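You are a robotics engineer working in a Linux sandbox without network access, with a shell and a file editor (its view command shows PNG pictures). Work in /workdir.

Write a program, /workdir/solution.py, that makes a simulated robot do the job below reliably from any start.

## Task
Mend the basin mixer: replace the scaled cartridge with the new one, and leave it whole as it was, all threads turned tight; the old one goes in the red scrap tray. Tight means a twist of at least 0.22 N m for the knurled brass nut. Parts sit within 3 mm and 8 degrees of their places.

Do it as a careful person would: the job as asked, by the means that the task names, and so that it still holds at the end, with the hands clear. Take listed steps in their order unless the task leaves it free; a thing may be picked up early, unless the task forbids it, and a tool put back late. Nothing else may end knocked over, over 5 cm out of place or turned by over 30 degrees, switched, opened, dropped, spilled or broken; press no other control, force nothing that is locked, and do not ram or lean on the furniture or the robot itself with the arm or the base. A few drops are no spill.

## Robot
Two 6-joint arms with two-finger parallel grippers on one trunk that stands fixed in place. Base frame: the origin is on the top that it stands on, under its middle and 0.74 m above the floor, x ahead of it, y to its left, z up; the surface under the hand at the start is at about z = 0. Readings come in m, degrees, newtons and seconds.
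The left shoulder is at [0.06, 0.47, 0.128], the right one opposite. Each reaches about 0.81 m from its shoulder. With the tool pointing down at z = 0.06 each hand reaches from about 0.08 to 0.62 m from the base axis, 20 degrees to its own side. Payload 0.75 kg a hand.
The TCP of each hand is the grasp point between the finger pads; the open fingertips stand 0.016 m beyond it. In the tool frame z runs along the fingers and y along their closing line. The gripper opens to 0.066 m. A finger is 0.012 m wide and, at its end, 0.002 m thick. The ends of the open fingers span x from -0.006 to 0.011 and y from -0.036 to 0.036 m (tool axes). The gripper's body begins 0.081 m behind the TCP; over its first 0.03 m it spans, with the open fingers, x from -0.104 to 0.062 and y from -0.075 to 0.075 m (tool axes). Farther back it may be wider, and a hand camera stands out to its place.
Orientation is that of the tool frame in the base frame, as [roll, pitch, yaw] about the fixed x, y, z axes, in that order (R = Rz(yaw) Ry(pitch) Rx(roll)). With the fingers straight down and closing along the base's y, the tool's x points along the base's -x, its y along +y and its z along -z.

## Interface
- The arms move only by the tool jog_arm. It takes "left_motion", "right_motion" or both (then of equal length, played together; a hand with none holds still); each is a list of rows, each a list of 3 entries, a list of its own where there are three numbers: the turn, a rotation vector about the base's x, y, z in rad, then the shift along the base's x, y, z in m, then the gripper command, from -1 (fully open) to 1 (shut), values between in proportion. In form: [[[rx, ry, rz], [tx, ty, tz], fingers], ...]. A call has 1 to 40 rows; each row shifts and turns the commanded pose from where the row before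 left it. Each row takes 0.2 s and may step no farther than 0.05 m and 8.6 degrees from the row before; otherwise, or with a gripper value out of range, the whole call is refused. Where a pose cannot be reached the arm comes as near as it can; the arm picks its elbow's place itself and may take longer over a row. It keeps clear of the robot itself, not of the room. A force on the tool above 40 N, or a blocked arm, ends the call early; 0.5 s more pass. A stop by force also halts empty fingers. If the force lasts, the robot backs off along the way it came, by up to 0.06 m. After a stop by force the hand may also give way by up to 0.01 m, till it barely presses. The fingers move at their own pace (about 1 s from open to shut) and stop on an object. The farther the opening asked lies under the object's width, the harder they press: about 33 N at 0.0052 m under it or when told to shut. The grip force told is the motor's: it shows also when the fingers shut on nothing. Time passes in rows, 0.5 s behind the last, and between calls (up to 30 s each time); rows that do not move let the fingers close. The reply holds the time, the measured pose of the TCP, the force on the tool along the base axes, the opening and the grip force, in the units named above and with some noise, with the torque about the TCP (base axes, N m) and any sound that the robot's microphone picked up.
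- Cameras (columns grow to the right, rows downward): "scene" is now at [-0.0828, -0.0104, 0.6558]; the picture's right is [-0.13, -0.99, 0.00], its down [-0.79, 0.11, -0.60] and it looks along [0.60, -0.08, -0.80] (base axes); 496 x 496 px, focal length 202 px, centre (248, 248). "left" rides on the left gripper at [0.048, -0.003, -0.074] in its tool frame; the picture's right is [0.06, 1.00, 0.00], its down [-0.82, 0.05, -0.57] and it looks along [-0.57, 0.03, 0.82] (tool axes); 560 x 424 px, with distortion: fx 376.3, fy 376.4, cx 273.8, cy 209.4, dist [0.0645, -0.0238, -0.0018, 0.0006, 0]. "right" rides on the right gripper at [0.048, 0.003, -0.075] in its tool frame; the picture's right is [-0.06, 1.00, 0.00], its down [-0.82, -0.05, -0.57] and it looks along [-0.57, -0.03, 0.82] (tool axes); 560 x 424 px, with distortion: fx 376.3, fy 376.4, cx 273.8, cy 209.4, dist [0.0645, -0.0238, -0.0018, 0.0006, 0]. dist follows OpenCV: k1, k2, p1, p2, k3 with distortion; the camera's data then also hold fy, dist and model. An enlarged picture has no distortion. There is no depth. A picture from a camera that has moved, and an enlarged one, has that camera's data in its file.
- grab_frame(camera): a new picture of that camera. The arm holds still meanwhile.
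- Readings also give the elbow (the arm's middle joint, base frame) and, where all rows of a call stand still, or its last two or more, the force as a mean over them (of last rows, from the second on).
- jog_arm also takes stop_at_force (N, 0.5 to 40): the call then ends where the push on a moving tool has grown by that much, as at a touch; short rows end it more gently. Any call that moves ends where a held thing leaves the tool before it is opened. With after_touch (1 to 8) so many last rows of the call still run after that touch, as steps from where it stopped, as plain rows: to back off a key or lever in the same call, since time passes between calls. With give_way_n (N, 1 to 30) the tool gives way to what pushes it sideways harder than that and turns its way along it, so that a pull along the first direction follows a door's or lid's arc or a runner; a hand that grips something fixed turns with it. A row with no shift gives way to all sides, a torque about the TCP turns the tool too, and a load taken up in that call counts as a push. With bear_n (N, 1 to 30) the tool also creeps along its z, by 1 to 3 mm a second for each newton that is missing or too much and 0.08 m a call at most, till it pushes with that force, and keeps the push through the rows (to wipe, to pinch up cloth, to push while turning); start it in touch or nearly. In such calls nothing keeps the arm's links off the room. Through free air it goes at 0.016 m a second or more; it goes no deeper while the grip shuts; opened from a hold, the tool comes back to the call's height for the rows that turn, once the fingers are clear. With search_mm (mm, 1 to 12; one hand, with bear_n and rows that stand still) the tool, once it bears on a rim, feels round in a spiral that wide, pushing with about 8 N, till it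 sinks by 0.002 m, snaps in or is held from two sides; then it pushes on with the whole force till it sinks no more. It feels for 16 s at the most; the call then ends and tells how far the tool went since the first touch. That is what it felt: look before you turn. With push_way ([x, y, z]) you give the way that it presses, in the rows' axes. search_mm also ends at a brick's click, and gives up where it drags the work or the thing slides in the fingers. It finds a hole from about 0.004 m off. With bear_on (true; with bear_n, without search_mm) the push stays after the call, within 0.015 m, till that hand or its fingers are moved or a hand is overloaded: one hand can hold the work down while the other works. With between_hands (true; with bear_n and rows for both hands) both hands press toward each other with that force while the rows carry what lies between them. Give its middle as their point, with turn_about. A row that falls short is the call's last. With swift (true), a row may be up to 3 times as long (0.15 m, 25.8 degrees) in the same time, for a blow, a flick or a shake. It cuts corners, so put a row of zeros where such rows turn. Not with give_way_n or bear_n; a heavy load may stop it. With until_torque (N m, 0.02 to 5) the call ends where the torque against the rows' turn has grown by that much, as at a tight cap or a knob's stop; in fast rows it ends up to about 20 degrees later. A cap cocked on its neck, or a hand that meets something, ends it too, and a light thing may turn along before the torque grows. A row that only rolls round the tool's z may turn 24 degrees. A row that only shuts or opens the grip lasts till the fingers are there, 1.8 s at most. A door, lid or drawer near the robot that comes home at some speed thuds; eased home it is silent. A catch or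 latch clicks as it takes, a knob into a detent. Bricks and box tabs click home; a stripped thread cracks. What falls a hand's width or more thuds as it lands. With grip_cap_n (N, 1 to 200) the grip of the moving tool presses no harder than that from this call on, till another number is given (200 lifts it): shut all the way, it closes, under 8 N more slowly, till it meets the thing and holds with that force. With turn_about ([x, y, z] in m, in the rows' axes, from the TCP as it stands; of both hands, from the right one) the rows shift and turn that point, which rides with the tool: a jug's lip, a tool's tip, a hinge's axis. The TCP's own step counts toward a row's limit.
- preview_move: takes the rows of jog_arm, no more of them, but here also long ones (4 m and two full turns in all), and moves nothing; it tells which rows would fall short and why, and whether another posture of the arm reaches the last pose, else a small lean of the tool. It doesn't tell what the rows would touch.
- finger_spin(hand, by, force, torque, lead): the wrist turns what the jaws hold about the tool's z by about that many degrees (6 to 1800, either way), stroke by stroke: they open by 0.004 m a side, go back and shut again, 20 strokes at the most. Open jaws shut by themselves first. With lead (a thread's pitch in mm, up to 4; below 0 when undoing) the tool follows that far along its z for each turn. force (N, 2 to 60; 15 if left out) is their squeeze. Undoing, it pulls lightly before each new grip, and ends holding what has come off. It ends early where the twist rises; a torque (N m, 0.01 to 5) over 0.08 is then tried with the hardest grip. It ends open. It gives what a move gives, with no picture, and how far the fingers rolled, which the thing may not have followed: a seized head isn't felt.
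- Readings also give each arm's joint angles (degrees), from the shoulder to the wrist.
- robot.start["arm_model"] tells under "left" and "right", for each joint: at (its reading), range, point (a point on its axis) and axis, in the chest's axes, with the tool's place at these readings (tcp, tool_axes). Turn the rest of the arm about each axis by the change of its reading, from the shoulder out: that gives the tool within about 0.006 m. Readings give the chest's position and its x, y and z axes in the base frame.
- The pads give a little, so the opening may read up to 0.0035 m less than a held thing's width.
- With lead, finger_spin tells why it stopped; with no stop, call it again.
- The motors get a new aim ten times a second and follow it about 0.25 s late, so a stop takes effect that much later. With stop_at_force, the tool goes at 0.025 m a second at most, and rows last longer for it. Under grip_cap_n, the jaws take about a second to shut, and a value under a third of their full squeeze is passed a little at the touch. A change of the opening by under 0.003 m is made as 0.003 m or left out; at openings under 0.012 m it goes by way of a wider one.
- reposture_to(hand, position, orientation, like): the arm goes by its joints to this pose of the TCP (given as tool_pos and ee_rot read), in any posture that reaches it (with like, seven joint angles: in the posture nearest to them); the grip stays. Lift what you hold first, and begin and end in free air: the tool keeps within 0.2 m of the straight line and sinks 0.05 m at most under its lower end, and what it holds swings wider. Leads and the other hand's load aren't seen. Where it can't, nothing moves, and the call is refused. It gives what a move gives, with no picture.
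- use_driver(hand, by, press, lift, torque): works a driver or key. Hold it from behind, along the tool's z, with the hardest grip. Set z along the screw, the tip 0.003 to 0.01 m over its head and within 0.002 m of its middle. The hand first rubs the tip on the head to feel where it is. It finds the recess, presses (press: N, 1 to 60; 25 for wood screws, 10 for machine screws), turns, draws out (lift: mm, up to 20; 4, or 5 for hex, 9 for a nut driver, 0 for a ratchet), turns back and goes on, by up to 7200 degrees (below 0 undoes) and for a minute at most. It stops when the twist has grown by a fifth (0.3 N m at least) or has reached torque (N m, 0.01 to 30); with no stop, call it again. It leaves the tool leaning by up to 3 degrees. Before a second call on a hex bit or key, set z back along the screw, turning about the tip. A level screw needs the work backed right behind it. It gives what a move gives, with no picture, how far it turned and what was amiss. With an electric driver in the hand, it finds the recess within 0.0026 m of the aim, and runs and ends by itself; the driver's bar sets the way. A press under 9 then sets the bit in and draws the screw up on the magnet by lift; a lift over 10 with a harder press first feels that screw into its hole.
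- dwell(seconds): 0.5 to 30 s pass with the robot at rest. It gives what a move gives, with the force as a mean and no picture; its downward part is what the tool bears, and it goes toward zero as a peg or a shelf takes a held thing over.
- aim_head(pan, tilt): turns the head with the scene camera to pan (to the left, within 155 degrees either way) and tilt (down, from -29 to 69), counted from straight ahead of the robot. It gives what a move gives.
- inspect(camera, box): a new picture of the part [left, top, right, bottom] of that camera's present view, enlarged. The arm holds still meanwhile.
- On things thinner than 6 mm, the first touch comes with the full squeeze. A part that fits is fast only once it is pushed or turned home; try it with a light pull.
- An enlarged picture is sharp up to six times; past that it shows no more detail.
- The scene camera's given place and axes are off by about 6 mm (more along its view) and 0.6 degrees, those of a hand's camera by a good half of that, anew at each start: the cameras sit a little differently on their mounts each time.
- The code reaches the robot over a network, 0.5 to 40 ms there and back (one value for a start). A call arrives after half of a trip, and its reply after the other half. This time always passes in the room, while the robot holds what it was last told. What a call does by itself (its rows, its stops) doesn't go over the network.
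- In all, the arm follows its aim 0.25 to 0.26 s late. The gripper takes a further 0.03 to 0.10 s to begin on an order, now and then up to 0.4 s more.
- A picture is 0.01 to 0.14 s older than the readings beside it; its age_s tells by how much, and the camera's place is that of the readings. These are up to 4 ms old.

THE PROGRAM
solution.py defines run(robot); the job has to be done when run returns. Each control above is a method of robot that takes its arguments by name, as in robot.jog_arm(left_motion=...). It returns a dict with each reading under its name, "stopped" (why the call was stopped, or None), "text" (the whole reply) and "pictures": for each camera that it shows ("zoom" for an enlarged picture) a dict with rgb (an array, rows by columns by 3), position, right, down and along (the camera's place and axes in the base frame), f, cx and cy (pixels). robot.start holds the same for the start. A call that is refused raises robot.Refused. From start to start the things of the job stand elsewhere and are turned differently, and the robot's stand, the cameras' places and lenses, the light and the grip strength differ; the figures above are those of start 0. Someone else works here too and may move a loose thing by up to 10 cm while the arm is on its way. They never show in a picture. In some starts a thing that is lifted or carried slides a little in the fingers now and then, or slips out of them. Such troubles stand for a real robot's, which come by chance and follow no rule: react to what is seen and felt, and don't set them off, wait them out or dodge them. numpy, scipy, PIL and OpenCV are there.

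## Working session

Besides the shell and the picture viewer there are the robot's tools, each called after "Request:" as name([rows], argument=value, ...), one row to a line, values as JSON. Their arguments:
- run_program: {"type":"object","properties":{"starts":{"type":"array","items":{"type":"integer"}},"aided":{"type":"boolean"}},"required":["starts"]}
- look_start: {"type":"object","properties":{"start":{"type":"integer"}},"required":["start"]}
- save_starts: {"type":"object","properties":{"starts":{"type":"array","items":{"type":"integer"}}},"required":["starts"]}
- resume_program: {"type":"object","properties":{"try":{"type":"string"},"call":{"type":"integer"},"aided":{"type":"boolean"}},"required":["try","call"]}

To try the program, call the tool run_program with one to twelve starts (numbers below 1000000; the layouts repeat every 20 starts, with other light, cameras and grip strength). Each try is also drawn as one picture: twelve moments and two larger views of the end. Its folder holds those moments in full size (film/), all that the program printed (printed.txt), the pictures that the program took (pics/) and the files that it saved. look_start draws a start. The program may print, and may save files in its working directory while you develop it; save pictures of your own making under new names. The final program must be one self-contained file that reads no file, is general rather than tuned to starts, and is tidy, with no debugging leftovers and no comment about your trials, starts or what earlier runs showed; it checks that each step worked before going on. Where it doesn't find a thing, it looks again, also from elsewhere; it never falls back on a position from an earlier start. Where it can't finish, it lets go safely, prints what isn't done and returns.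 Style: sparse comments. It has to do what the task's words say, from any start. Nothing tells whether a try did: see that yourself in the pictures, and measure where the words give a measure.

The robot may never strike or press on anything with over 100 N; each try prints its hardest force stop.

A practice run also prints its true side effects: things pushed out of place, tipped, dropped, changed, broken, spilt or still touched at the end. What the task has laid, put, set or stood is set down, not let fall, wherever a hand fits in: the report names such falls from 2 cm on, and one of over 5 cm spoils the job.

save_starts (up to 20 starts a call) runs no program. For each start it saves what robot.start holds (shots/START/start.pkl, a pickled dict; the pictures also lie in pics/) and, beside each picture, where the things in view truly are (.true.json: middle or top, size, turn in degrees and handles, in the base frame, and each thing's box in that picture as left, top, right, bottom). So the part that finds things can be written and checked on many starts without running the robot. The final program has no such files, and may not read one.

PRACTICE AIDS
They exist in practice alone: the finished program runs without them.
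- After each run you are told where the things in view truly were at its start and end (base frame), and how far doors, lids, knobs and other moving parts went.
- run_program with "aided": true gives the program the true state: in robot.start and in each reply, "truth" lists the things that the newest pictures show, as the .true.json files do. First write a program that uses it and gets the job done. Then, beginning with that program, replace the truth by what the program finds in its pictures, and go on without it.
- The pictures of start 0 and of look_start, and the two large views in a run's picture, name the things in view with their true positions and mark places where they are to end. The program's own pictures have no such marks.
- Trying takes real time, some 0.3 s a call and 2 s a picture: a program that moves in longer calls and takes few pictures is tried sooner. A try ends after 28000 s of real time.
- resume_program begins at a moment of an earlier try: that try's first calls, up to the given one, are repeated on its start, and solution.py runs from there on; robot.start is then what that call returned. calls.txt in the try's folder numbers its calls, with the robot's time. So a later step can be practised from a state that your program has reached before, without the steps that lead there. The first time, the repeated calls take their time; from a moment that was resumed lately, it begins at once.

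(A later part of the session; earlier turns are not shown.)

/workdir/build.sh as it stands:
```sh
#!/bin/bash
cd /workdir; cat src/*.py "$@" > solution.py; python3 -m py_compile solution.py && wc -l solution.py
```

```bash
cd /workdir && cat src/f_hand.py
```

```text
# ---------------------------------------------------------------- handling

CLEARANCE = 20 * MM
STIFFNESS = 1300
PITCH = 1.5 * MM
STROKE = 300 * DEG
THREAD = 1100 * DEG
INVERTED = 115 * DEG
UNFEASIBLE = 1e3


def hand_shape(width):
    """Points on the fingers and the gripper's body, each with the room that it needs."""
    rows = [(3 + across * (5 + 0.25 * back), side * (width / MM / 2 + outer * (2 + 0.35 * back)), 16 - back, 1 + 0.08 * back)
            for back, across, side, outer in product((0, 7, 15, 27, 42, 60, 80), (-1, 1), (-1, 1), (0, 1))]
    rows += [(x, y, -81, 5) for x, y in product(np.linspace(-104, 62, 6), np.linspace(-75, 75, 5))]
    rows += [(x, y, -115, 8) for x, y in product((-104, -20, 75), (-75, 0, 75))]
    rows += [(0, 0, -150, 60), (0, 0, -200, 50)]
    rows = np.array(rows) * MM
    return rows[:, :3], rows[:, 3]


class Hand(Arm):
    """An arm that finds its way among the things and handles the parts."""

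    def __init__(self, scene, side):
        super().__init__(scene.rig, side)
        self.scene = scene
        self.load = self.hold = self.held_width = None
        self.free_force = np.zeros(3)
        self.home = frame(flat(self.shoulder) + (0.22, 0, 0.3), hand_turn(0))
        scene.shoulders.append(self.shoulder)

    def spare(self, poses, width, but=None):
        """For each pose, the room to spare around each point of the hand, forearm and load."""
        points, needs = hand_shape(width)
        if self.load:
            points, needs = np.r_[points, apply(self.hold, self.load.hull)], np.r_[needs, np.zeros(len(self.load.hull))]
        joints = self.joints(poses)
        elbows = self.shoulder + Rotation.from_euler("ZY", joints[:, :2]).apply(Z * self.links[0])
        forearm = np.linspace(elbows, apply(poses, [-Z * self.links[2]])[:, 0], 7, axis=1)
        points = np.concatenate([apply(poses, points), forearm], 1)
        return self.scene.gap(points, but or self.load) - np.r_[needs, np.full(7, 0.04)]

    def grasp_costs(self, part, pose):
        """How awkward each of the part's grasps is with the part at this pose."""
        hands = (pose @ part.grasps).reshape(-1, 4, 4)
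        costs = np.full(len(hands), np.inf)
        tilts = np.pi - lean_of(hands)
        fitted = self.scene.on_mixer(pose) and lean_of(pose) < 5 * DEG
        usable = np.flatnonzero(tilts < (12 if fitted else 58) * DEG)
        slants = abs(hands[:, 2, 1]) * part.round
        usable = usable[slants[usable] < 0.45]
        backed_off = hands @ frame(-Z * 0.04)
        for poses in (hands, backed_off, shifted(hands, Z * 0.03)):
            usable = usable[self.reaches(poses, (0 if poses is backed_off else 3) * DEG)[usable]]
        if len(usable):
            width = min(2 * part.radius + 0.011, FULL_WIDTH)
            spare = np.minimum(*(self.spare(poses[usable], width, part) for poses in (hands, backed_off)))
            joints = self.joints(hands[usable]) / DEG
            costs[usable] = ((tilts[usable] / ((4 if fitted else 15) * DEG)) ** 2 + (slants[usable] / 0.15) ** 2
                             + (joints[:, 3] / 50) ** 2 + (joints[:, 5] / 120) ** 4
                             + np.maximum(3 - joints[:, 2] / 12, 0) ** 2
                             + np.where(spare < 0, np.inf, np.maximum(0.5 - spare / 0.025, 0) ** 2).sum(1))
        return costs.reshape(-1, len(PITCHES))

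    def plan(self, part, start, goals):
        """The best way to take the part to one of the goals, as cost, grasp and goal.

        A part that is upside down cannot be turned all the way: its goal is to stand on its rim.
        """
        grazing = lean_of(start @ part.grasps @ self.mount) < 110 * DEG
        taking = (self.grasp_costs(part, start) + 12 * grazing)[:, None] + part.spin_costs[..., None]
        best = (UNFEASIBLE, None, None)
        for goal in goals if np.isfinite(taking).any() else ():
            placing = self.grasp_costs(part, goal)
            for short in (-17, 17) if lean_of(start) > INVERTED > lean_of(goal) else (0,):
                costs = taking + np.roll(placing, short, 1)
                first, last, pitch = np.unravel_index(costs.argmin(), costs.shape)
                if costs.min() < best[0]:
                    grasp, end = part.grasps[first, pitch], goal @ frame(turn=rot(Z * part.spun[first, last]))
                    if short:
                        turn = rot(-grasp[:3, 1] * short * (PITCHES[0] - PITCHES[1]))
                        rim = part.hull[np.argmin(part.hull @ turn[2])]
                        end = end @ frame(flat(rim) - turn @ rim, turn)
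                    best = costs.min(), grasp, end
        return best

    def route(self, start, goal):
        """The shortest way of straight legs that keeps clear of the things, and the room that it lacks."""
        ends = np.array([start, self.leaned(goal)])
        width = self.width if self.load else FULL_WIDTH
        places, rooms = ends[:, :3, 3], self.spare(ends, width).min(1)
        legs = {}

        def leg(a, b):
            key = a.tobytes(), b.tobytes()
            if key not in legs:
                poses = np.array(self.path([a, b]))
                away = norm(poses[:, None, :3, 3] - places, axis=-1)
                lack = np.minimum((rooms + 0.3 * away).min(1), CLEARANCE) - self.spare(poses, width).min(1)
                legs[key] = poses, max(lack.max() - 2 * MM, 0) + (not self.reaches(poses, -5 * DEG).all())
            return legs[key]

        toward = unit(flat(places[1] - places[0]) + X * 1e-6) * 0.07
        sidesteps = [0 * toward] + [rot(Z * angle * DEG) @ toward for angle in range(0, 360, 60)]
        options = []
        for level, out, back in product(np.arange(places[:, 2].min(), max(places[:, 2].max(), 0.3) + 0.04, 0.025),
                                        sidesteps, sidesteps):
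            corners = places[[0, 0, 0, 1, 1, 1]] + [0 * out, out, out, back, back, 0 * back]
            corners[2:4, 2] = np.maximum(corners[2:4, 2], level)
            lengths = norm(np.diff(corners, axis=0), axis=1)
            options.append((lengths.sum() + 0.02 * (lengths > 0).sum(), corners))
        best, way, least = np.inf, None, np.inf
        for length, corners in sorted(options, key=lambda option: option[0]):
            stations = [frame(corner, ends[i // 3, :3, :3]) for i, corner in enumerate(corners)]
            pairs = [(a, b) for a, b in zip(stations, stations[1:]) if (a != b).any()]
            lack = 0
            for pair in pairs:
                if length + 30 * lack < best:
                    lack = max(lack, leg(*pair)[1])
            if length + 30 * lack < best:
                best, way, least = length + 30 * lack, pairs, lack
        return [pose for pair in way for pose in leg(*pair)[0]], least

    def send(self, steps):
        arrived = super().send(steps)
        if self.load and (self.width < self.held_width - 4 * MM or "left the tool" in str(self.rig.state["stopped"])):
            self.load.pose, self.load = self.pose @ self.hold, None
            raise Retry("it slipped out of the fingers")
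        if not arrived:
            raise Retry("the arm was stopped")
        return True

    def travel(self, goal):
        poses, lack = self.route(self.pose, goal)
        if lack > 5 * MM:
            (out, first), (back, second) = self.route(self.pose, self.home), self.route(self.home, goal)
            if max(first, second) < lack - 3 * MM:
                poses, lack = out + back, max(first, second)
        if lack > CLEARANCE:
            raise Retry("there is no free way")
        self.follow(poses)

    def park(self):
        if norm((self.pose - self.home)[:3]) > 0.2 or norm((self.pose - self.home)[:3, 3]) > 0.05:
            self.travel(self.home)

    def calibrate(self, stations):
        """Look at the whole mixer from several sides, and fit the arm's errors to what is seen."""
        mixer, nominal, sightings, tips = self.scene.mixer, self.mount, [], []
        spares = list(np.add(stations, (12, 0.03, 0.02, 4)))
        for index, (yaw, back, height, tilt) in enumerate(stations + spares):
            if index >= len(stations) and len(sightings) > len(stations) / 2:
                break
            yaw = heading(mixer[:3, 3] - self.shoulder) + yaw * DEG
            pose = self.leaned(frame(mixer[:3, 3] + rot(Z * yaw) @ (-back, 0, height), hand_turn(yaw, tilt * DEG)))
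            if not self.reaches(pose) or self.spare(pose[None], FULL_WIDTH).min() < CLEARANCE:
                continue
            with suppress(Retry):
                self.travel(pose)
            view = self.look(apply(self.pose, Z * 0.025), 0.09)
            view.pose = inv(mixer) @ view.pose
            if sight_mixer(view):
                sightings.append((self.reading, mixer @ view.pose))
            view.pose = nominal
            if sight_fingers(view, self.width):
                tips.append(apply(inv(view.pose), TIP))
            self.fit_errors(sightings, tips, nominal)
        return len(sightings) >= 3

    def settle(self, goal, local, way=-Z):
        """Correct the whole pose, then bring a point of the hand onto the line of the way."""
        goal, target = self.leaned(goal), apply(goal, local)
        shift, turn = (goal - self.pose)[:3, 3], rotvec(goal @ inv(self.pose))
        self.nudge(shift, turn, 2 + int(max(norm(shift) / 0.01, norm(turn) / (5 * DEG))))
        self.centre(local, target, way)

    def centre(self, local, target, way=-Z):
        for _ in range(6):
            miss = target - apply(self.pose, local)
            miss -= way * (miss @ way)
            if norm(miss) < 0.6 * MM:
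                return
            self.steer(local, miss)

    def advance(self, local, target, way, step, limit, until=bool, slack=0.7 * MM):
        """Step along the way to the target, unless resisted by limit newtons; gives the distance left."""
        for _ in range(60):
            miss = target - apply(self.pose, local)
            left, resistance = miss @ way, (self.free_force - self.force) @ way
            if left < slack or resistance > limit or until():
                break
            miss -= way * left
            if resistance < 6:
                gain = 0.7 * (norm(miss) > 0.4 * MM)
            else:
                gain = 0.4 * (norm(miss) > 1.2 * MM and way[2] > 0)
            length = min(left - 1 * MM, step / (1 + gain * norm(miss) / MM), (limit + 3 - resistance) / STIFFNESS)
            self.steer(local, gain * miss, way * max(length, 1.2 * MM))
        return left

    def relax(self, way):
        """Go back until the hand no longer pushes along the way."""
        for _ in range(8):
            resistance = (self.free_force - self.force) @ way
            if resistance < 2:
                return
            self.nudge(-way * max(resistance / STIFFNESS * 0.9, 2 * MM), rows=2)

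    def examine(self, part):
        """Measure a part that should be near its known pose."""
        view = self.look(apply(part.pose, Z * part.height / 2), 0.1)
        fit = self.scene.identify(view, part, [part.pose], (4 * MM, 4 * MM, 2 * MM), 1 * DEG)
        if fit.quality < SURE:
            fit = best_fit([fit, self.scene.identify(view, part, [part.pose], (10 * MM, 10 * MM, 5 * MM), 8 * DEG)])
        if fit.pose is None:
            raise Retry("it is not where it was")
        part.pose = fit.pose

    def feel(self):
        """Measure how the load sits in the fingers."""
        view = self.look(apply(self.pose @ self.hold, Z * self.load.height / 2), 0.09)
        x, y, z = self.pose[:3, :3].T
        shifts = np.array([x * 2, y * 0.4, z * 3]) * MM
        turns = np.array([x * 0.7, y * 3, z * (0 if self.load.round else 4)]) * DEG
        fit = Fit()
        for spread in (1, 3):
            if fit.quality < SURE:
                fit = best_fit([fit, track(view, self.load, self.pose @ self.hold, shifts * spread ** 0.5,
                                           turns * spread, self.scene.gap, apply(self.pose, PAD))])
        if fit.quality > SEEN:
            self.hold = inv(self.pose) @ fit.pose

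    def sees_tray(self, spot):
        view = self.look()
        area = view.covers(frame(spot), np.r_[ring(0, 0.028)[0], ring(Z * 0.022, 0.028)[0]]) & view.clear
        patch = view.rgb[area & ~grown(view.covers(self.pose @ self.hold, self.load.hull), 5)]
        return hue(patch, "red").sum() > max(10 * hue(patch, "grey").sum(), 0.3 * len(patch))

    def reach_for(self, part, grasp):
        """Bring the open fingers around the part."""
        self.opening = np.ptp(part.span(grasp)) + 0.016
        stand_off = frame(-Z * min(TIP[2] - apply(inv(grasp), part.hull)[:, 2].min() + 6 * MM, 0.045))
        planned = part.pose @ grasp
        self.travel(planned @ stand_off @ frame(-Z * 0.012))
        self.examine(part)
        goal = part.pose @ grasp
        if norm((goal - planned)[:3, 3]) > 0.015 or norm(rotvec(goal @ inv(planned))) > 12 * DEG:
            raise Retry("it has moved")
        way = goal[:3, 2]
        self.settle(goal @ stand_off, PAD, way)
        self.free_force = self.force
        self.advance(PAD, apply(goal, PAD) - way * 6 * MM, way, 6 * MM, 9, slack=2.5 * MM)
        self.opening -= 9 * MM
        if self.advance(PAD, apply(goal, PAD), way, 6 * MM, 9) > 3 * MM:
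            raise Retry("the fingers met something")

    def close_on(self, part):
        self.open_to(0)
        span = part.span(inv(part.pose) @ self.pose)
        if not -4 * MM < self.width - np.ptp(span) < 2 * MM:
            raise Retry("the fingers missed it")
        self.hold = shifted(inv(self.pose) @ part.pose, -Y * span.mean())
        self.load, self.held_width = part, self.width

    def clear_height(self):
        """How high the load's underside must be to pass over what is on the mixer."""
        tops = [apply(part.pose, part.hull)[:, 2].max() for part in self.scene.parts
                if part is not self.load and part.pose is not None and self.scene.on_mixer(part.pose)]
        return max(tops + [COLLAR[1]]) + 0.012

    def lift(self, limit=32):
        """Raise the load until it is free; tells whether it came."""
        local, start = self.hold[:3, 3], self.pose @ self.hold
        rise = max(self.clear_height() - start[2, 3], 0.012) if self.scene.on_mixer(start) else 0.012
        return self.advance(local, start[:3, 3] + Z * rise, Z, 8 * MM, limit) < 6 * MM

    def release(self):
        """Let go of the load where it is, and back off."""
        part, self.load = self.load, None
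        self.relax(-Z)
        part.pose = self.pose @ self.hold
        if 8 * DEG < lean_of(part.pose) < 50 * DEG:
            rim = min(apply(part.pose, part.hull), key=lambda point: point[2])
            level = turned(part.pose, swing(part.pose[:3, 2], Z), rim)
            part.pose = shifted(level, Z * (rim[2] - level[2, 3]))
        self.open_to(self.width + 0.016)
        self.back_off(min(TIP[2] - apply(self.hold, part.hull)[:, 2].min() + 0.015, 0.05))

    def back_off(self, distance):
        self.nudge(-self.pose[:3, 2] * distance, rows=int(distance / 0.008) + 1)

    def set_down(self, goal):
        self.feel()
        local = apply(self.hold, self.load.centre * Z)
        target = apply(goal, self.load.centre * Z)
        self.settle(shifted(goal, Z * 0.01) @ inv(self.hold), local)
        self.free_force = self.force
        if self.advance(local, target + Z * 4 * MM, -Z, 4 * MM, 10) > 8 * MM:
            raise Retry("something is in the way")
        self.advance(local, target - Z * 8 * MM, -Z, 2.5 * MM, 4.5)

    def tip_over(self):
        """Roll the load over the rim that it stands on, so that it pivots upright in the fingers."""
        held = self.pose @ self.hold
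        rim = min(apply(held, self.load.hull), key=lambda point: point[2])
        turns = [turned(np.eye(4), swing(held[:3, 2], Z) * share, rim) for share in np.linspace(0, 1, 25)]
        turns = [turn for turn in turns if apply(turn @ held, self.load.hull)[:, 2].min() > rim[2] - 1.5 * MM]
        arc = np.array([apply(turn @ self.pose, PAD) for turn in turns])
        self.send([(0 * Z, step) for step in (-Z * 3 * MM, *np.diff(arc, axis=0))])
        self.hold = inv(self.pose) @ shifted(turns[-1] @ held, flat(apply(self.pose, PAD) - arc[-1]))

    def insert(self, seat):
        """Lower the load onto the mixer until it engages, feeling around where it lands on a rim."""
        part = self.load
        start, hover = (shifted(seat, Z * (part.catch + extra)) for extra in (14 * MM, 6 * MM))
        height = max(self.clear_height() - 4 * MM, start[2, 3])
        for offset in [0 * X, 0 * X, *ring(0, 2 * MM, 5)[0]]:
            self.feel()
            self.settle(shifted(seat, offset + Z * (height - part.seat)) @ inv(self.hold), self.hold[:3, 3])
            self.free_force = self.force
            self.advance(self.hold[:3, 3], hover[:3, 3] + offset, -Z, 7 * MM, 8)
            if height > start[2, 3]:
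                self.feel()
            self.free_force = np.minimum(self.force, self.free_force + 4)
            if self.advance(self.hold[:3, 3], seat[:3, 3] + offset - Z * 4 * MM, -Z, 3 * MM, 6) > part.catch:
                self.feel()
            if (self.pose @ self.hold - seat)[2, 3] < part.catch - 3 * MM:
                return
            height = start[2, 3]
            self.advance(self.hold[:3, 3], start[:3, 3] + Z * 6 * MM, Z, 8 * MM, 30)
        raise Retry("it would not go on")

    def push_home(self, local, limit):
        """Push straight down until a snap is heard or the force has reached the limit."""
        self.advance(local, apply(self.pose, local) - Z * (3.5 * MM if self.load else 0.03), -Z, 3 * MM, limit,
                     lambda: self.rig.snapped)
        return self.rig.snapped

    def press(self, part):
        """Push a part home with the shut fingertips."""
        self.open_to(0)
        top = apply(part.pose, Z * part.height)
        above = frame(top + Z * 0.012, self.pose[:3, :3]) @ frame(-TIP)
        self.travel(shifted(above, Z * 0.012))
        self.settle(above, TIP)
        self.free_force = self.force
        self.advance(TIP, top, -Z, 4 * MM, 6)
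        self.push_home(TIP, 33)
        self.relax(-Z)
        self.back_off(0.025)
        self.open_to(FULL_WIDTH)
        part.pose = self.scene.seat(part)
        self.examine(part)

    def regrip(self, nut, sense):
        """Take the nut on its thread anew, with a whole stroke ahead in this sense."""
        self.load = None
        self.open_to(2 * nut.radius + 0.011)
        self.roll(-sense * STROKE / 2 - self.joints(self.reading)[5], stride=23 * DEG)
        target = self.scene.seat(nut)[:3, 3] + Z * 11 * MM
        way = Z * np.sign(target - apply(self.pose, PAD))
        if (target - apply(self.pose, PAD)) @ way > 1.5 * MM:
            self.advance(PAD * Z, target, way, 3 * MM, 9)
        self.centre(PAD * Z, target)
        self.close_on(nut)

    def unscrew(self, nut):
        """Undo the nut as far as it was wound on, and on until it lifts off."""
        for _ in range(10):
            if nut.wound == 0:
                if self.lift(12):
                    return
                self.relax(Z)
            self.regrip(nut, -1)
            rise = PITCH * min(STROKE, nut.wound) / (2 * np.pi)
            self.roll(-STROKE, -rise)
            nut.pose = turned(shifted(nut.pose, Z * rise), Z * STROKE, nut.middle)
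            nut.wound = max(nut.wound - STROKE, 0)
            self.hold = inv(self.pose) @ nut.pose
        raise Retry("it does not come off")

    def tighten(self, nut):
        """Screw the nut down, in smaller turns toward the end; gives the twist that it took."""
        most, idle = 0.0, []
        for _ in range(8):
            self.regrip(nut, 1)
            self.load = None
            bearing = 0.0
            while self.joints(self.order)[5] < STROKE / 2 - DEG and most < 0.42 and bearing < 30 * DEG:
                twist = self.twist - np.median(idle or self.twist)
                most = max(most, twist)
                step = (2.5 if twist > 0.12 else 60 if nut.wound < THREAD - 130 * DEG else 6) * DEG
                step = min(step, STROKE / 2 - self.joints(self.order)[5])
                bearing = bearing + step if twist > 0.12 else 0.0
                if most < 0.42:
                    nut.wound = min(nut.wound + step, THREAD)
                    self.roll(step, PITCH * step / (2 * np.pi))
                    idle += [self.twist] * (not bearing)
            if most >= 0.42 or bearing >= 30 * DEG:
                break
        self.roll(self.joints(self.reading)[5] - self.joints(self.order)[5])
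        self.open_to(2 * nut.radius + 0.014)
        self.back_off(0.03)
        self.roll(-self.joints(self.reading)[5], stride=23 * DEG)
        nut.pose = self.scene.seat(nut)
        self.examine(nut)
        return most

    def let_go(self):
        """Get the hand empty and clear, setting down whatever it holds."""
        if self.load:
            self.free_force = self.force
            self.advance(PAD, flat(apply(self.pose, PAD)), -Z, 5 * MM, 8)
            self.load.pose, self.load = self.pose @ self.hold, None
        self.relax(-Z)
        self.open_to(FULL_WIDTH)
        if self.spare(self.pose[None], FULL_WIDTH).min() < CLEARANCE:
            self.back_off(0.035)
```

```bash
cd /workdir && cat src/g_job.py; cat dev/harness.py dev/trace.py dev/stage.py
```

```text
# ---------------------------------------------------------------- job

NEAR_STATIONS = [(0, 0.12, 0.27, 8), (-45, 0.06, 0.23, 0), (-100, 0.06, 0.23, 0), (-140, 0.06, 0.23, 0),
                 (0, 0.06, 0.23, 0), (45, 0.06, 0.225, 0), (90, 0.06, 0.225, 0), (30, 0.06, 0.28, -5)]
FAR_STATIONS = [(0, 0.34, 0.41, 26), (0, 0.2, 0.34, 18), (-25, 0.2, 0.31, 22), (0, 0.12, 0.28, 15),
                (25, 0.2, 0.31, 22), (15, 0.27, 0.35, 25)]
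TIGHT = 0.28


class Job:
    def __init__(self, robot):
        self.rig = Rig(robot)
        self.scene = Scene(self.rig)
        self.hands = [Hand(self.scene, side) for side in ("left", "right")]
        self.hand = self.fitter = self.hands[0]
        self.lever, self.cover, self.nut, self.old, self.new = self.scene.parts
        self.nut.wound = THREAD
        self.fast, self.sighting = set(), None

    def steps(self):
        yield "find the mixer", self.prepare
        for part in (self.lever, self.cover, self.nut):
            yield f"take off the {part.name}", partial(self.repeat, self.lay_aside, self.is_off, part)
        yield "put the old cartridge in the tray", partial(self.repeat, self.scrap, self.is_scrapped, self.old)
        for part in (self.new, self.nut, self.cover, self.lever):
            yield f"fit the {part.name}", partial(self.repeat, self.fit, self.is_fitted, part)
        yield "check the tray and clear the hands", self.finish

    def prepare(self):
        for hand in self.hands:
            hand.follow(hand.path([hand.pose, shifted(hand.pose, Z * 0.02), hand.home]))
        self.scene.survey()
        for part in (self.lever, self.cover, self.nut, self.old):
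            part.pose = self.scene.seat(part)
        self.hands.sort(key=lambda hand: -norm(hand.shoulder - self.scene.mixer[:3, 3]))
        self.fitter = self.hands[1]
        for hand, stations in zip(self.hands, (FAR_STATIONS, NEAR_STATIONS)):
            if not self.use(hand).calibrate(stations):
                raise Failed("a hand's camera did not make out the mixer")
        self.find(self.new)

    def finish(self):
        self.find(self.old)
        self.repeat(self.scrap, self.is_scrapped, self.old)
        self.hand.park()

    def use(self, hand):
        if hand is not self.hand:
            self.hand.park()
        self.hand = hand
        return hand

    def is_off(self, part):
        return not self.scene.on_mixer(part.pose)

    def is_scrapped(self, part):
        return self.scene.in_tray(part.middle, 0.012) and part.middle[2] < 0.032

    def is_engaged(self, part):
        miss = inv(self.scene.seat(part)) @ part.pose
        return (norm(miss[:2, 3]) < 2.5 * MM and miss[2, 3] < part.catch - 2 * MM and lean_of(miss) < 9 * DEG
                and (part.round or abs(heading(miss[:, 0])) < 4.5 * DEG))

    def is_fitted(self, part):
        return (self.is_engaged(part) and part.pose[2, 3] < part.seat + 1.7 * MM and lean_of(part.pose) < 4 * DEG
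                and (part in self.fast or part not in (self.nut, self.lever)))

    def repeat(self, step, is_done, part):
        """Work at a step until its result is seen, finding the part anew after each mishap."""
        lost = False
        for _ in range(14):
            try:
                if lost:
                    self.unload()
                    self.find(part)
                    lost = False
                if is_done(part):
                    return
                step(part)
            except Retry as trouble:
                print(f"The {part.name}: {trouble}; trying again.")
                lost = True
        raise Failed(f"too many mishaps with the {part.name}")

    def unload(self):
        """Empty the hand, standing its load on the nearest free spot if that can be done."""
        hand, part = self.hand, self.hand.load
        with suppress(Retry):
            if part and hand.lift():
                held = hand.pose @ hand.hold
                spots = sorted(self.scene.free_spots(part), key=lambda spot: norm(spot - held[:3, 3]))
                for spot in (spot for spot in spots if norm(flat(spot - held[:3, 3])) > 0.08):
                    goal = part.resting(held[:3, :3], spot)
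                    above = shifted(goal, Z * 0.022) @ inv(hand.hold)
                    if hand.reaches(above) and hand.spare(above[None], hand.width).min() > 0.01:
                        hand.travel(above)
                        hand.set_down(goal)
                        hand.release()
                        break
        hand.let_go()

    def find(self, part):
        """Look for a part with the head camera, then from close by with a hand's."""
        scene, top = self.scene, apply(self.scene.mixer, Z * 0.14)
        doubted = part.pose is not None and part.pose is self.sighting
        last, part.pose = top if part.pose is None else part.middle, None
        self.hand.park()
        places = scene.suspects() + [top] * int(0 < norm(last - top) < 0.12)
        fits = self.sightings(part, sorted(places, key=lambda place: norm(place - last)), self.rig.look, [4])
        if doubted or not fits or fits[0][0].evidence < PROOF or scene.on_mixer(fits[0][0].pose):
            places = [place for _, place in fits] + scene.hidden_places()
            fits = self.sightings(part, places, self.peer, [4, 15])
        if fits[0][0].evidence < HINT:
            raise Failed(f"the {part.name} was not found")
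        self.sighting = part.pose = fits[0][0].pose

    def sightings(self, part, places, look, tilts):
        """The part's fit at one place after another until one is sure, with the places, the best first."""
        fits = []
        for place in places:
            view, fit = look(place + Z * 0.02, 0.16), Fit()
            for tilt in tilts:
                fit = best_fit([fit, self.scene.search(view, part, place, tilt * DEG)])
                if fit.quality > SURE and fit.evidence > PROOF:
                    return [(fit, place)] + fits
            fits.append((fit, place))
        return sorted(fits, key=lambda pair: -pair[0].evidence)

    def peer(self, point, span):
        """Look at a point from above with the nearer hand's camera."""
        hand = self.use(min(self.hands, key=lambda hand: norm(hand.shoulder - point)))
        yaw = heading(point - hand.shoulder)
        with suppress(Retry):
            hand.travel(frame(flat(point) + rot(Z * yaw) @ (-0.08, 0, 0.24), hand_turn(yaw)))
        return hand.look(point, span)

    def lay_aside(self, part):
        mixer, shoulder = self.scene.mixer[:3, 3], flat(self.fitter.shoulder)
        anchor = mixer + unit(shoulder - mixer) * 0.13
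        spots = [spot for spot in self.scene.free_spots(part) if norm(spot - shoulder) > 0.22]
        spots.sort(key=lambda spot: norm(spot - anchor))
        self.move(part, ([part.resting(self.scene.mixer[:3, :3], spot)] for spot in spots), [self.fitter])

    def scrap(self, part):
        for point in ring(self.scene.mixer[:3, 3], 0.17, 6)[0][::-1]:
            if self.scene.tray is None and point[0] > 0.12:
                self.scene.tray = find_tray(self.peer(point, 0.6))
        if self.scene.tray is None:
            raise Failed("the tray was not found")
        goals = [frame(apply(self.scene.tray, (x, 0, TRAY_FLOOR))) for x in (0, -0.02, 0.02)]
        self.move(part, [goals[:1], goals], self.hands)

    def fit(self, part):
        if not self.is_engaged(part) or part is self.cover or part in self.fast:
            self.move(part, [[self.scene.seat(part)]], [self.fitter])
        elif part is self.nut:
            turn = part.pose[:3, :3].T @ hand_turn(heading(part.middle - self.fitter.shoulder))
            self.use(self.fitter).reach_for(part, frame(Z * part.pinch, turn) @ frame(-PAD * Z))
            if self.fitter.tighten(part) > TIGHT:
                self.fast.add(part)
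        else:
            self.use(self.fitter).press(part)
            self.fast.add(part)

    def best_plan(self, part, start, goals, hands):
        return min(((*hand.plan(part, start, goals), hand) for hand in hands), key=lambda plan: plan[0])

    def move(self, part, choices, hands):
        """Take the part to the first choice of goals that can be reached, or else a stage nearer."""
        inverted = lean_of(part.pose) > INVERTED
        for goals in choices:
            _, grasp, goal, hand = self.best_plan(part, part.pose, goals, hands)
            if grasp is not None and not (inverted and goals[0][2, 3] > 0):
                break
        else:
            _, grasp, goal, hand = self.stopover(part, goals, hands)
        self.take(self.use(hand), part, grasp)
        goal = goal @ frame(turn=rot(Z * heading((grasp @ hand.hold)[:, 0]) * part.round))
        if self.scene.on_mixer(goal):
            hand.travel(shifted(goal, Z * (hand.clear_height() + 9 * MM - part.seat)) @ inv(hand.hold))
            hand.insert(goal)
            if part in (self.new, self.lever) and hand.push_home(PAD, 10):
                self.fast.add(part)
        else:
            if self.scene.in_tray(goal[:3, 3]):
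                hand.travel(shifted(goal, Z * 0.05) @ inv(hand.hold))
                if not hand.sees_tray(goal[:3, 3]):
                    hand.park()
                    self.scene.tray = find_tray(self.scene.overview())
                    raise Retry("the tray has moved")
            hand.travel(shifted(goal, Z * 0.022) @ inv(hand.hold))
            hand.set_down(goal)
            if inverted and lean_of(goal) < INVERTED:
                hand.tip_over()
        hand.release()
        if inverted:
            self.find(part)
        else:
            hand.examine(part)

    def take(self, hand, part, grasp):
        hand.reach_for(part, grasp)
        hand.close_on(part)
        self.fast.discard(part)
        self.rig.snapped = False
        if part is self.nut and self.is_engaged(part):
            hand.unscrew(part)
        elif not hand.lift():
            raise Retry("it is stuck")

    def stopover(self, part, goals, hands):
        """A plan that stands the part where it can be taken on to a goal, or at least rights it."""
        spots = sorted(self.scene.free_spots(part),
                       key=lambda spot: norm(spot - flat(part.middle)) + norm(spot - flat(goals[0][:3, 3])))
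        fallen, plans = lean_of(part.pose) > 20 * DEG, []
        for rank, spot in enumerate(spots[:80]):
            onward = min(self.best_plan(part, part.resting(self.scene.mixer[:3, :3], spot), goals, hands)[0], 100)
            if onward < 100 or fallen:
                cost, *plan = self.best_plan(part, part.pose, part.righted(part.pose, spot), self.hands)
                plans.append((cost + onward + 0.1 * rank, *plan))
            if sum(plan[0] < 100 for plan in plans) == 10:
                break
        if fallen and all(plan[0] >= UNFEASIBLE for plan in plans):
            for spot, yaw in product(spots[:24:2], SPINS[::4]):
                stop = part.resting(rot(Z * yaw) @ part.pose[:3, :3], spot)
                cost, *plan = self.best_plan(part, part.pose, [stop], self.hands)
                plans.append((cost + self.best_plan(part, stop, part.righted(stop, spot), self.hands)[0], *plan))
        if all(plan[0] >= UNFEASIBLE for plan in plans):
            raise Retry("it is out of reach")
        return min(plans, key=lambda plan: plan[0])


def run(robot):
    job = Job(robot)
    steps = list(job.steps())
    try:
        while steps:
            steps[0][1]()
            del steps[0]
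    except (Failed, Retry, robot.Refused) as trouble:
        print(f"Stopped: {trouble}. Not done: {'; '.join(name for name, _ in steps)}.")
        for tidy in (job.unload, job.hand.park):
            with suppress(Retry, robot.Refused):
                tidy()
    else:
        print("The mixer is mended.")


# ================= DEV HARNESS
import pickle, builtins, time, traceback, os
np.set_printoptions(precision=4, suppress=True, linewidth=200)
def dbg(*a):
    with open('out.txt','a') as f: builtins.print(f'[{Logged.n}]',*a,file=f)
class Logged:
    n=0; log=[]; cur=None
    def __init__(s,robot):
        s._r=robot; s.start=robot.start; s.Refused=robot.Refused; Logged.cur=s
        Logged.log.append((0,'start',{},s.pack(robot.start)))
    def pack(s,r):
        q=dict(r); q['pictures']={c:dict(p,rgb=cv2.imencode('.png',p['rgb'])[1]) for c,p in r.get('pictures',{}).items()}
        return q
    def __getattr__(s,name):
        def f(**kw):
            r=getattr(s._r,name)(**kw); Logged.n+=1
            Logged.log.append((Logged.n,name,kw,s.pack(r)))
            if r.get('stopped') and 'as much as was asked' not in r['stopped']: dbg('STOP',r['stopped'][:140])
            if 'heard' in r: dbg('HEARD',r['heard'])
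            return r
        return f
_zoom=Rig.zoom
def zoom(s,camera,pose,*a,**k):
    v=_zoom(s,camera,pose,*a,**k); Logged.log[-1][3]['pose']=pose.copy(); Logged.log[-1][3]['grey']=v.grey; v.n=Logged.n
    return v
Rig.zoom=zoom
def logged(fn):
    def run(robot):
        t=time.process_time(); w=time.time()
        try: fn(Logged(robot))
        except Exception: dbg(traceback.format_exc()); builtins.print('EXC',traceback.format_exc()[-300:])
        dbg('cpu',round(time.process_time()-t,1),'wall',round(time.time()-w))
        pickle.dump(Logged.log,open('log.pkl','wb'))
    return run
import functools
def _st(h):
    p=h.pose; s=f'F={h.force} Tz={h.twist} w={h.width*1e3:.1f} pad={(apply(p,PAD)*1e3).round(1)} tilt={180-lean_of(p)/DEG:.1f}'
    if h.load: s+=f' load={_ps(p@h.hold)}'
    return s
def _ps(p):
    return 'None' if p is None else f'{(p[:3,3]*1e3).round(1)} lean {lean_of(p)/DEG:.1f} yaw {heading(p[:,0])/DEG:.1f}'
_NAMES={'lever':'mixer lever','cover':'chrome cover','nut':'knurled brass nut','old cartridge':'scaled cartridge','new cartridge':'new cartridge'}
def _truth(scene,part):
    for n,name,kw,r in Logged.log[::-1][:1]:
        for t in r.get('truth',[]):
            if t['name']==_NAMES[part.name] and 'centre' in t:
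                m=[u for u in Logged.log[0][3]['truth'] if u['name']=='chrome cover'][0]['centre']
                c=apply(scene.mixer,np.array(t['centre'])-flat(m))
                return f"TRUE c={(c*1e3).round(1)} foot={t['foot_top_z'][0]} tilt={t['tilt']} yaw={t['yaw']}"
    return ''
def _wrap(cls,name,show=None,before=None):
    fn=getattr(cls,name)
    @functools.wraps(fn)
    def g(s,*a,**k):
        t=time.process_time()
        if before: dbg('>',name,before(s,*a,**k))
        try: r=fn(s,*a,**k)
        except (Retry,Failed) as e: dbg('!',name,type(e).__name__,e); raise
        t=time.process_time()-t
        if show: dbg(name,show(s,r,*a,**k),f'cpu {t:.1f}' if t>1 else '')
        return r
    setattr(cls,name,g)
_track=track
def track(view,part,pose,*a,**k):
    r=_track(view,part,pose,*a,**k); track.q=r[1]; Logged.log[view.n][3].setdefault('tracks',[]).append((part.name,pose,tuple(r[:2]),a[:2],a[3:],r[2])); Logged.log[view.n][3]['clear']=np.packbits(view.clear); sc=a[2].__self__; Logged.log[view.n][3]['world']=({q.name:q.pose for q in sc.parts},sc.mixer,sc.tray,sc.shoulders)
    return r
_wrap(Hand,'steer',lambda s,r,local,miss,step=0*X: f'    . miss={(miss*1e3).round(1)} step={norm(step)*1e3:.1f} at={(apply(s.pose,local)*1e3).round(1)} F={s.force} w={s.width*1e3:.1f}')
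_wrap(Hand,'roll',lambda s,r,angle,*a,**k: f'    . {angle/DEG:.1f} q6={s.joints(s.reading)[5]/DEG:.1f} '+_st(s))
for _n in('travel','settle','relax','close_on','lift','let_go','back_off','tip_over'): _wrap(Hand,_n,lambda s,r,*a,**k: _st(s))
_wrap(Hand,'advance',lambda s,r,*a,**k: f'left={r*1e3:.1f} limit={a[4]} '+_st(s))
_wrap(Hand,'examine',lambda s,r,part: f'q={track.q:.2f} {_ps(part.pose)} {_truth(s.scene,part)}')
_wrap(Hand,'feel',lambda s,r: f'q={track.q:.2f} hold={(s.hold[:3,3]*1e3).round(1)} {_ps(s.pose@s.hold)} {_truth(s.scene,s.load)}')
_wrap(Hand,'calibrate',lambda s,r,*a: f'{s.side} {r} {(s.errors[:10]/DEG).round(2)} {(s.errors[10:]*1e3).round(1)}')
_wrap(Hand,'fit_errors',lambda s,r,S,T,n: f'    . {len(S)} {len(T)} {r}')
_wrap(Hand,'reach_for',None,lambda s,part,g: f'{s.side} {part.name} at {_ps(part.pose)} pitch {180-lean_of(g)/DEG:.0f} q={(s.joints(part.pose@g)/DEG).round()}')
_wrap(Hand,'tighten',lambda s,r,*a: f'{r:.2f}')
for _n in('set_down','insert'): _wrap(Hand,_n,None,lambda s,g,*a:_ps(g))
_wrap(Hand,'press',None,lambda s,p:p.name)
_wrap(Scene,'survey',lambda s,r: f'mixer {_ps(s.mixer)} tray {_ps(s.tray)} leaflet {_ps(s.leaflet)}')
_wrap(Job,'find',lambda s,r,part: f'{part.name} {_ps(part.pose)} {_truth(s.scene,part)}')
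_wrap(Job,'stopover',lambda s,r,*a: f'{r[0]:.1f} {_ps(r[2])}')
_wrap(Job,'repeat',None,lambda s,step,d,part: f'=========== {step.__name__} {part.name}')
_wrap(Scene,'search',lambda s,r,v,part,place,tilt: f'{(place*1e3).round()} q={r[1]:.2f} E={r[2]:.2f} {_ps(r[0])} {_truth(s,part)}')
_wrap(Hand,'push_home',lambda s,r,*a: f'{r}'); _wrap(Hand,'sees_tray',lambda s,r,*a: f'{r}')
_ft=find_tray
def find_tray(v):
    r=_ft(v); dbg('tray',_ps(r)); return r
def print(*a): dbg('PRINT',*a); builtins.print(*a)
run=logged(run)
# ---- staging by careful placing: turn the laid-aside parts upside down, then let the job recover
import copy
def flipped(part):
    F=frame(Z*part.height,rot(Y*np.pi)); f=copy.copy(part)
    f.hull=apply(F,part.hull); f.centre=apply(F,part.centre); f.grasps=F@part.grasps; f.spun=-part.spun; f.pose=part.pose@F
    f.gap=lambda p: part.gap(apply(F,p))
    def contour(eye):
        p,t=part.contour(apply(F,eye)); return apply(F,p),t@F[:3,:3].T
    f.contour=contour
    return f,F
def stage_flip(job,part):
    f,F=flipped(part); parts=job.scene.parts; job.scene.parts=[f if p is part else p for p in parts]
    dbg('STAGE flip',part.name)
    job.find=lambda p: None
    try: job.move(f,[[job.scene.seat(f)]],[job.fitter])
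    except (Retry,Failed) as e: dbg('STAGE failed',e); job.unload()
    del job.find
    job.scene.parts=parts; part.pose=f.pose@F; job.find(part); dbg('STAGE done')
def stage_side(job,part):
    dbg('STAGE side',part.name)
    spots=sorted(job.scene.free_spots(part),key=lambda s:norm(s-part.middle))
    try: job.move(part,([part.resting(rot(Z*y)@rot(X*90*DEG),s) for y in SPINS[::2]] for s in spots),[job.fitter])
    except (Retry,Failed) as e: dbg('STAGE failed',e); job.unload()
    job.find(part); dbg('STAGE done')
def right(job,part):
    job.repeat(job.fit,lambda p: lean_of(p.pose)<15*DEG,part); job.repeat(job.lay_aside,job.is_off,part)
def steps(s):
    yield 'prep',s.prepare
    for part in (s.lever,s.cover,s.nut):
        yield 'off',partial(s.repeat,s.lay_aside,s.is_off,part)
        yield 'flip',partial(stage_flip,s,part)
        yield 'right',partial(right,s,part)
        if part is not s.nut:
            yield 'side',partial(stage_side,s,part)
            yield 'right',partial(right,s,part)
Job.steps=steps
```

```bash
cd /workdir && ./build.sh && grep -c "dbg\|truth" solution.py; head -12 solution.py
```

```text
1676 solution.py
0
"""Mend the basin mixer: strip it, swap the cartridge, build it up again.

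The head camera finds the things. Each arm then calibrates itself against the
fixed mixer with its own camera, which afterwards measures every part, on the
table and in the fingers. Lengths are in metres and angles in radians.
"""
from collections import namedtuple
from contextlib import suppress
from functools import partial
from itertools import product

import cv2
```

Request:
run_program(starts=[272,273])

```text
start 272: the program ran to its end; ended at 657 s after 573 calls; force stops 0; side effects: none; picture: runs/028_start272/film.png
truly, at the start (base frame, m): new cartridge middle [0.159, -0.109, 0.035], turned -164.0 degrees; chrome cover middle [0.255, 0.05, 0.138], turned -90.0 degrees; mixer lever middle [0.255, 0.084, 0.167], turned -90.0 degrees; red scrap tray top [0.347, -0.141, 0.004], turned -68.0 degrees; red scrap tray middle [0.347, -0.141, 0.014], turned -68.0 degrees; mixer leaflet middle [0.617, -0.06, 0.133], turned -76.0 degrees
truly, at the end (base frame, m): chrome cover middle [0.255, 0.05, 0.138], turned -89.0 degrees; mixer lever middle [0.255, 0.084, 0.167], turned -90.0 degrees; scaled cartridge middle [0.351, -0.14, 0.039], turned -74.0 degrees; red scrap tray top [0.347, -0.141, 0.004], turned -68.0 degrees; red scrap tray middle [0.347, -0.141, 0.014], turned -68.0 degrees
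The mixer is mended.

start 273: the program ran to its end; ended at 716 s after 630 calls; force stops 0; side effects: none; picture: runs/028_start273/film.png
truly, at the start (base frame, m): new cartridge middle [0.198, 0.016, 0.035], turned 28.0 degrees; chrome cover middle [0.305, 0.1, 0.138], turned -90.0 degrees; mixer lever middle [0.305, 0.135, 0.167], turned -90.0 degrees; red scrap tray top [0.446, -0.044, 0.004], turned 67.0 degrees; red scrap tray middle [0.446, -0.044, 0.014], turned 67.0 degrees; mixer leaflet middle [0.654, 0.121, 0.133], turned -91.0 degrees
truly, at the end (base frame, m): chrome cover middle [0.304, 0.1, 0.138], turned -90.0 degrees; mixer lever middle [0.304, 0.134, 0.167], turned -89.0 degrees; scaled cartridge middle [0.449, -0.044, 0.039], turned -90.0 degrees; red scrap tray top [0.446, -0.044, 0.004], turned 67.0 degrees
The nut: it slipped out of the fingers; trying again.
The mixer is mended.
```

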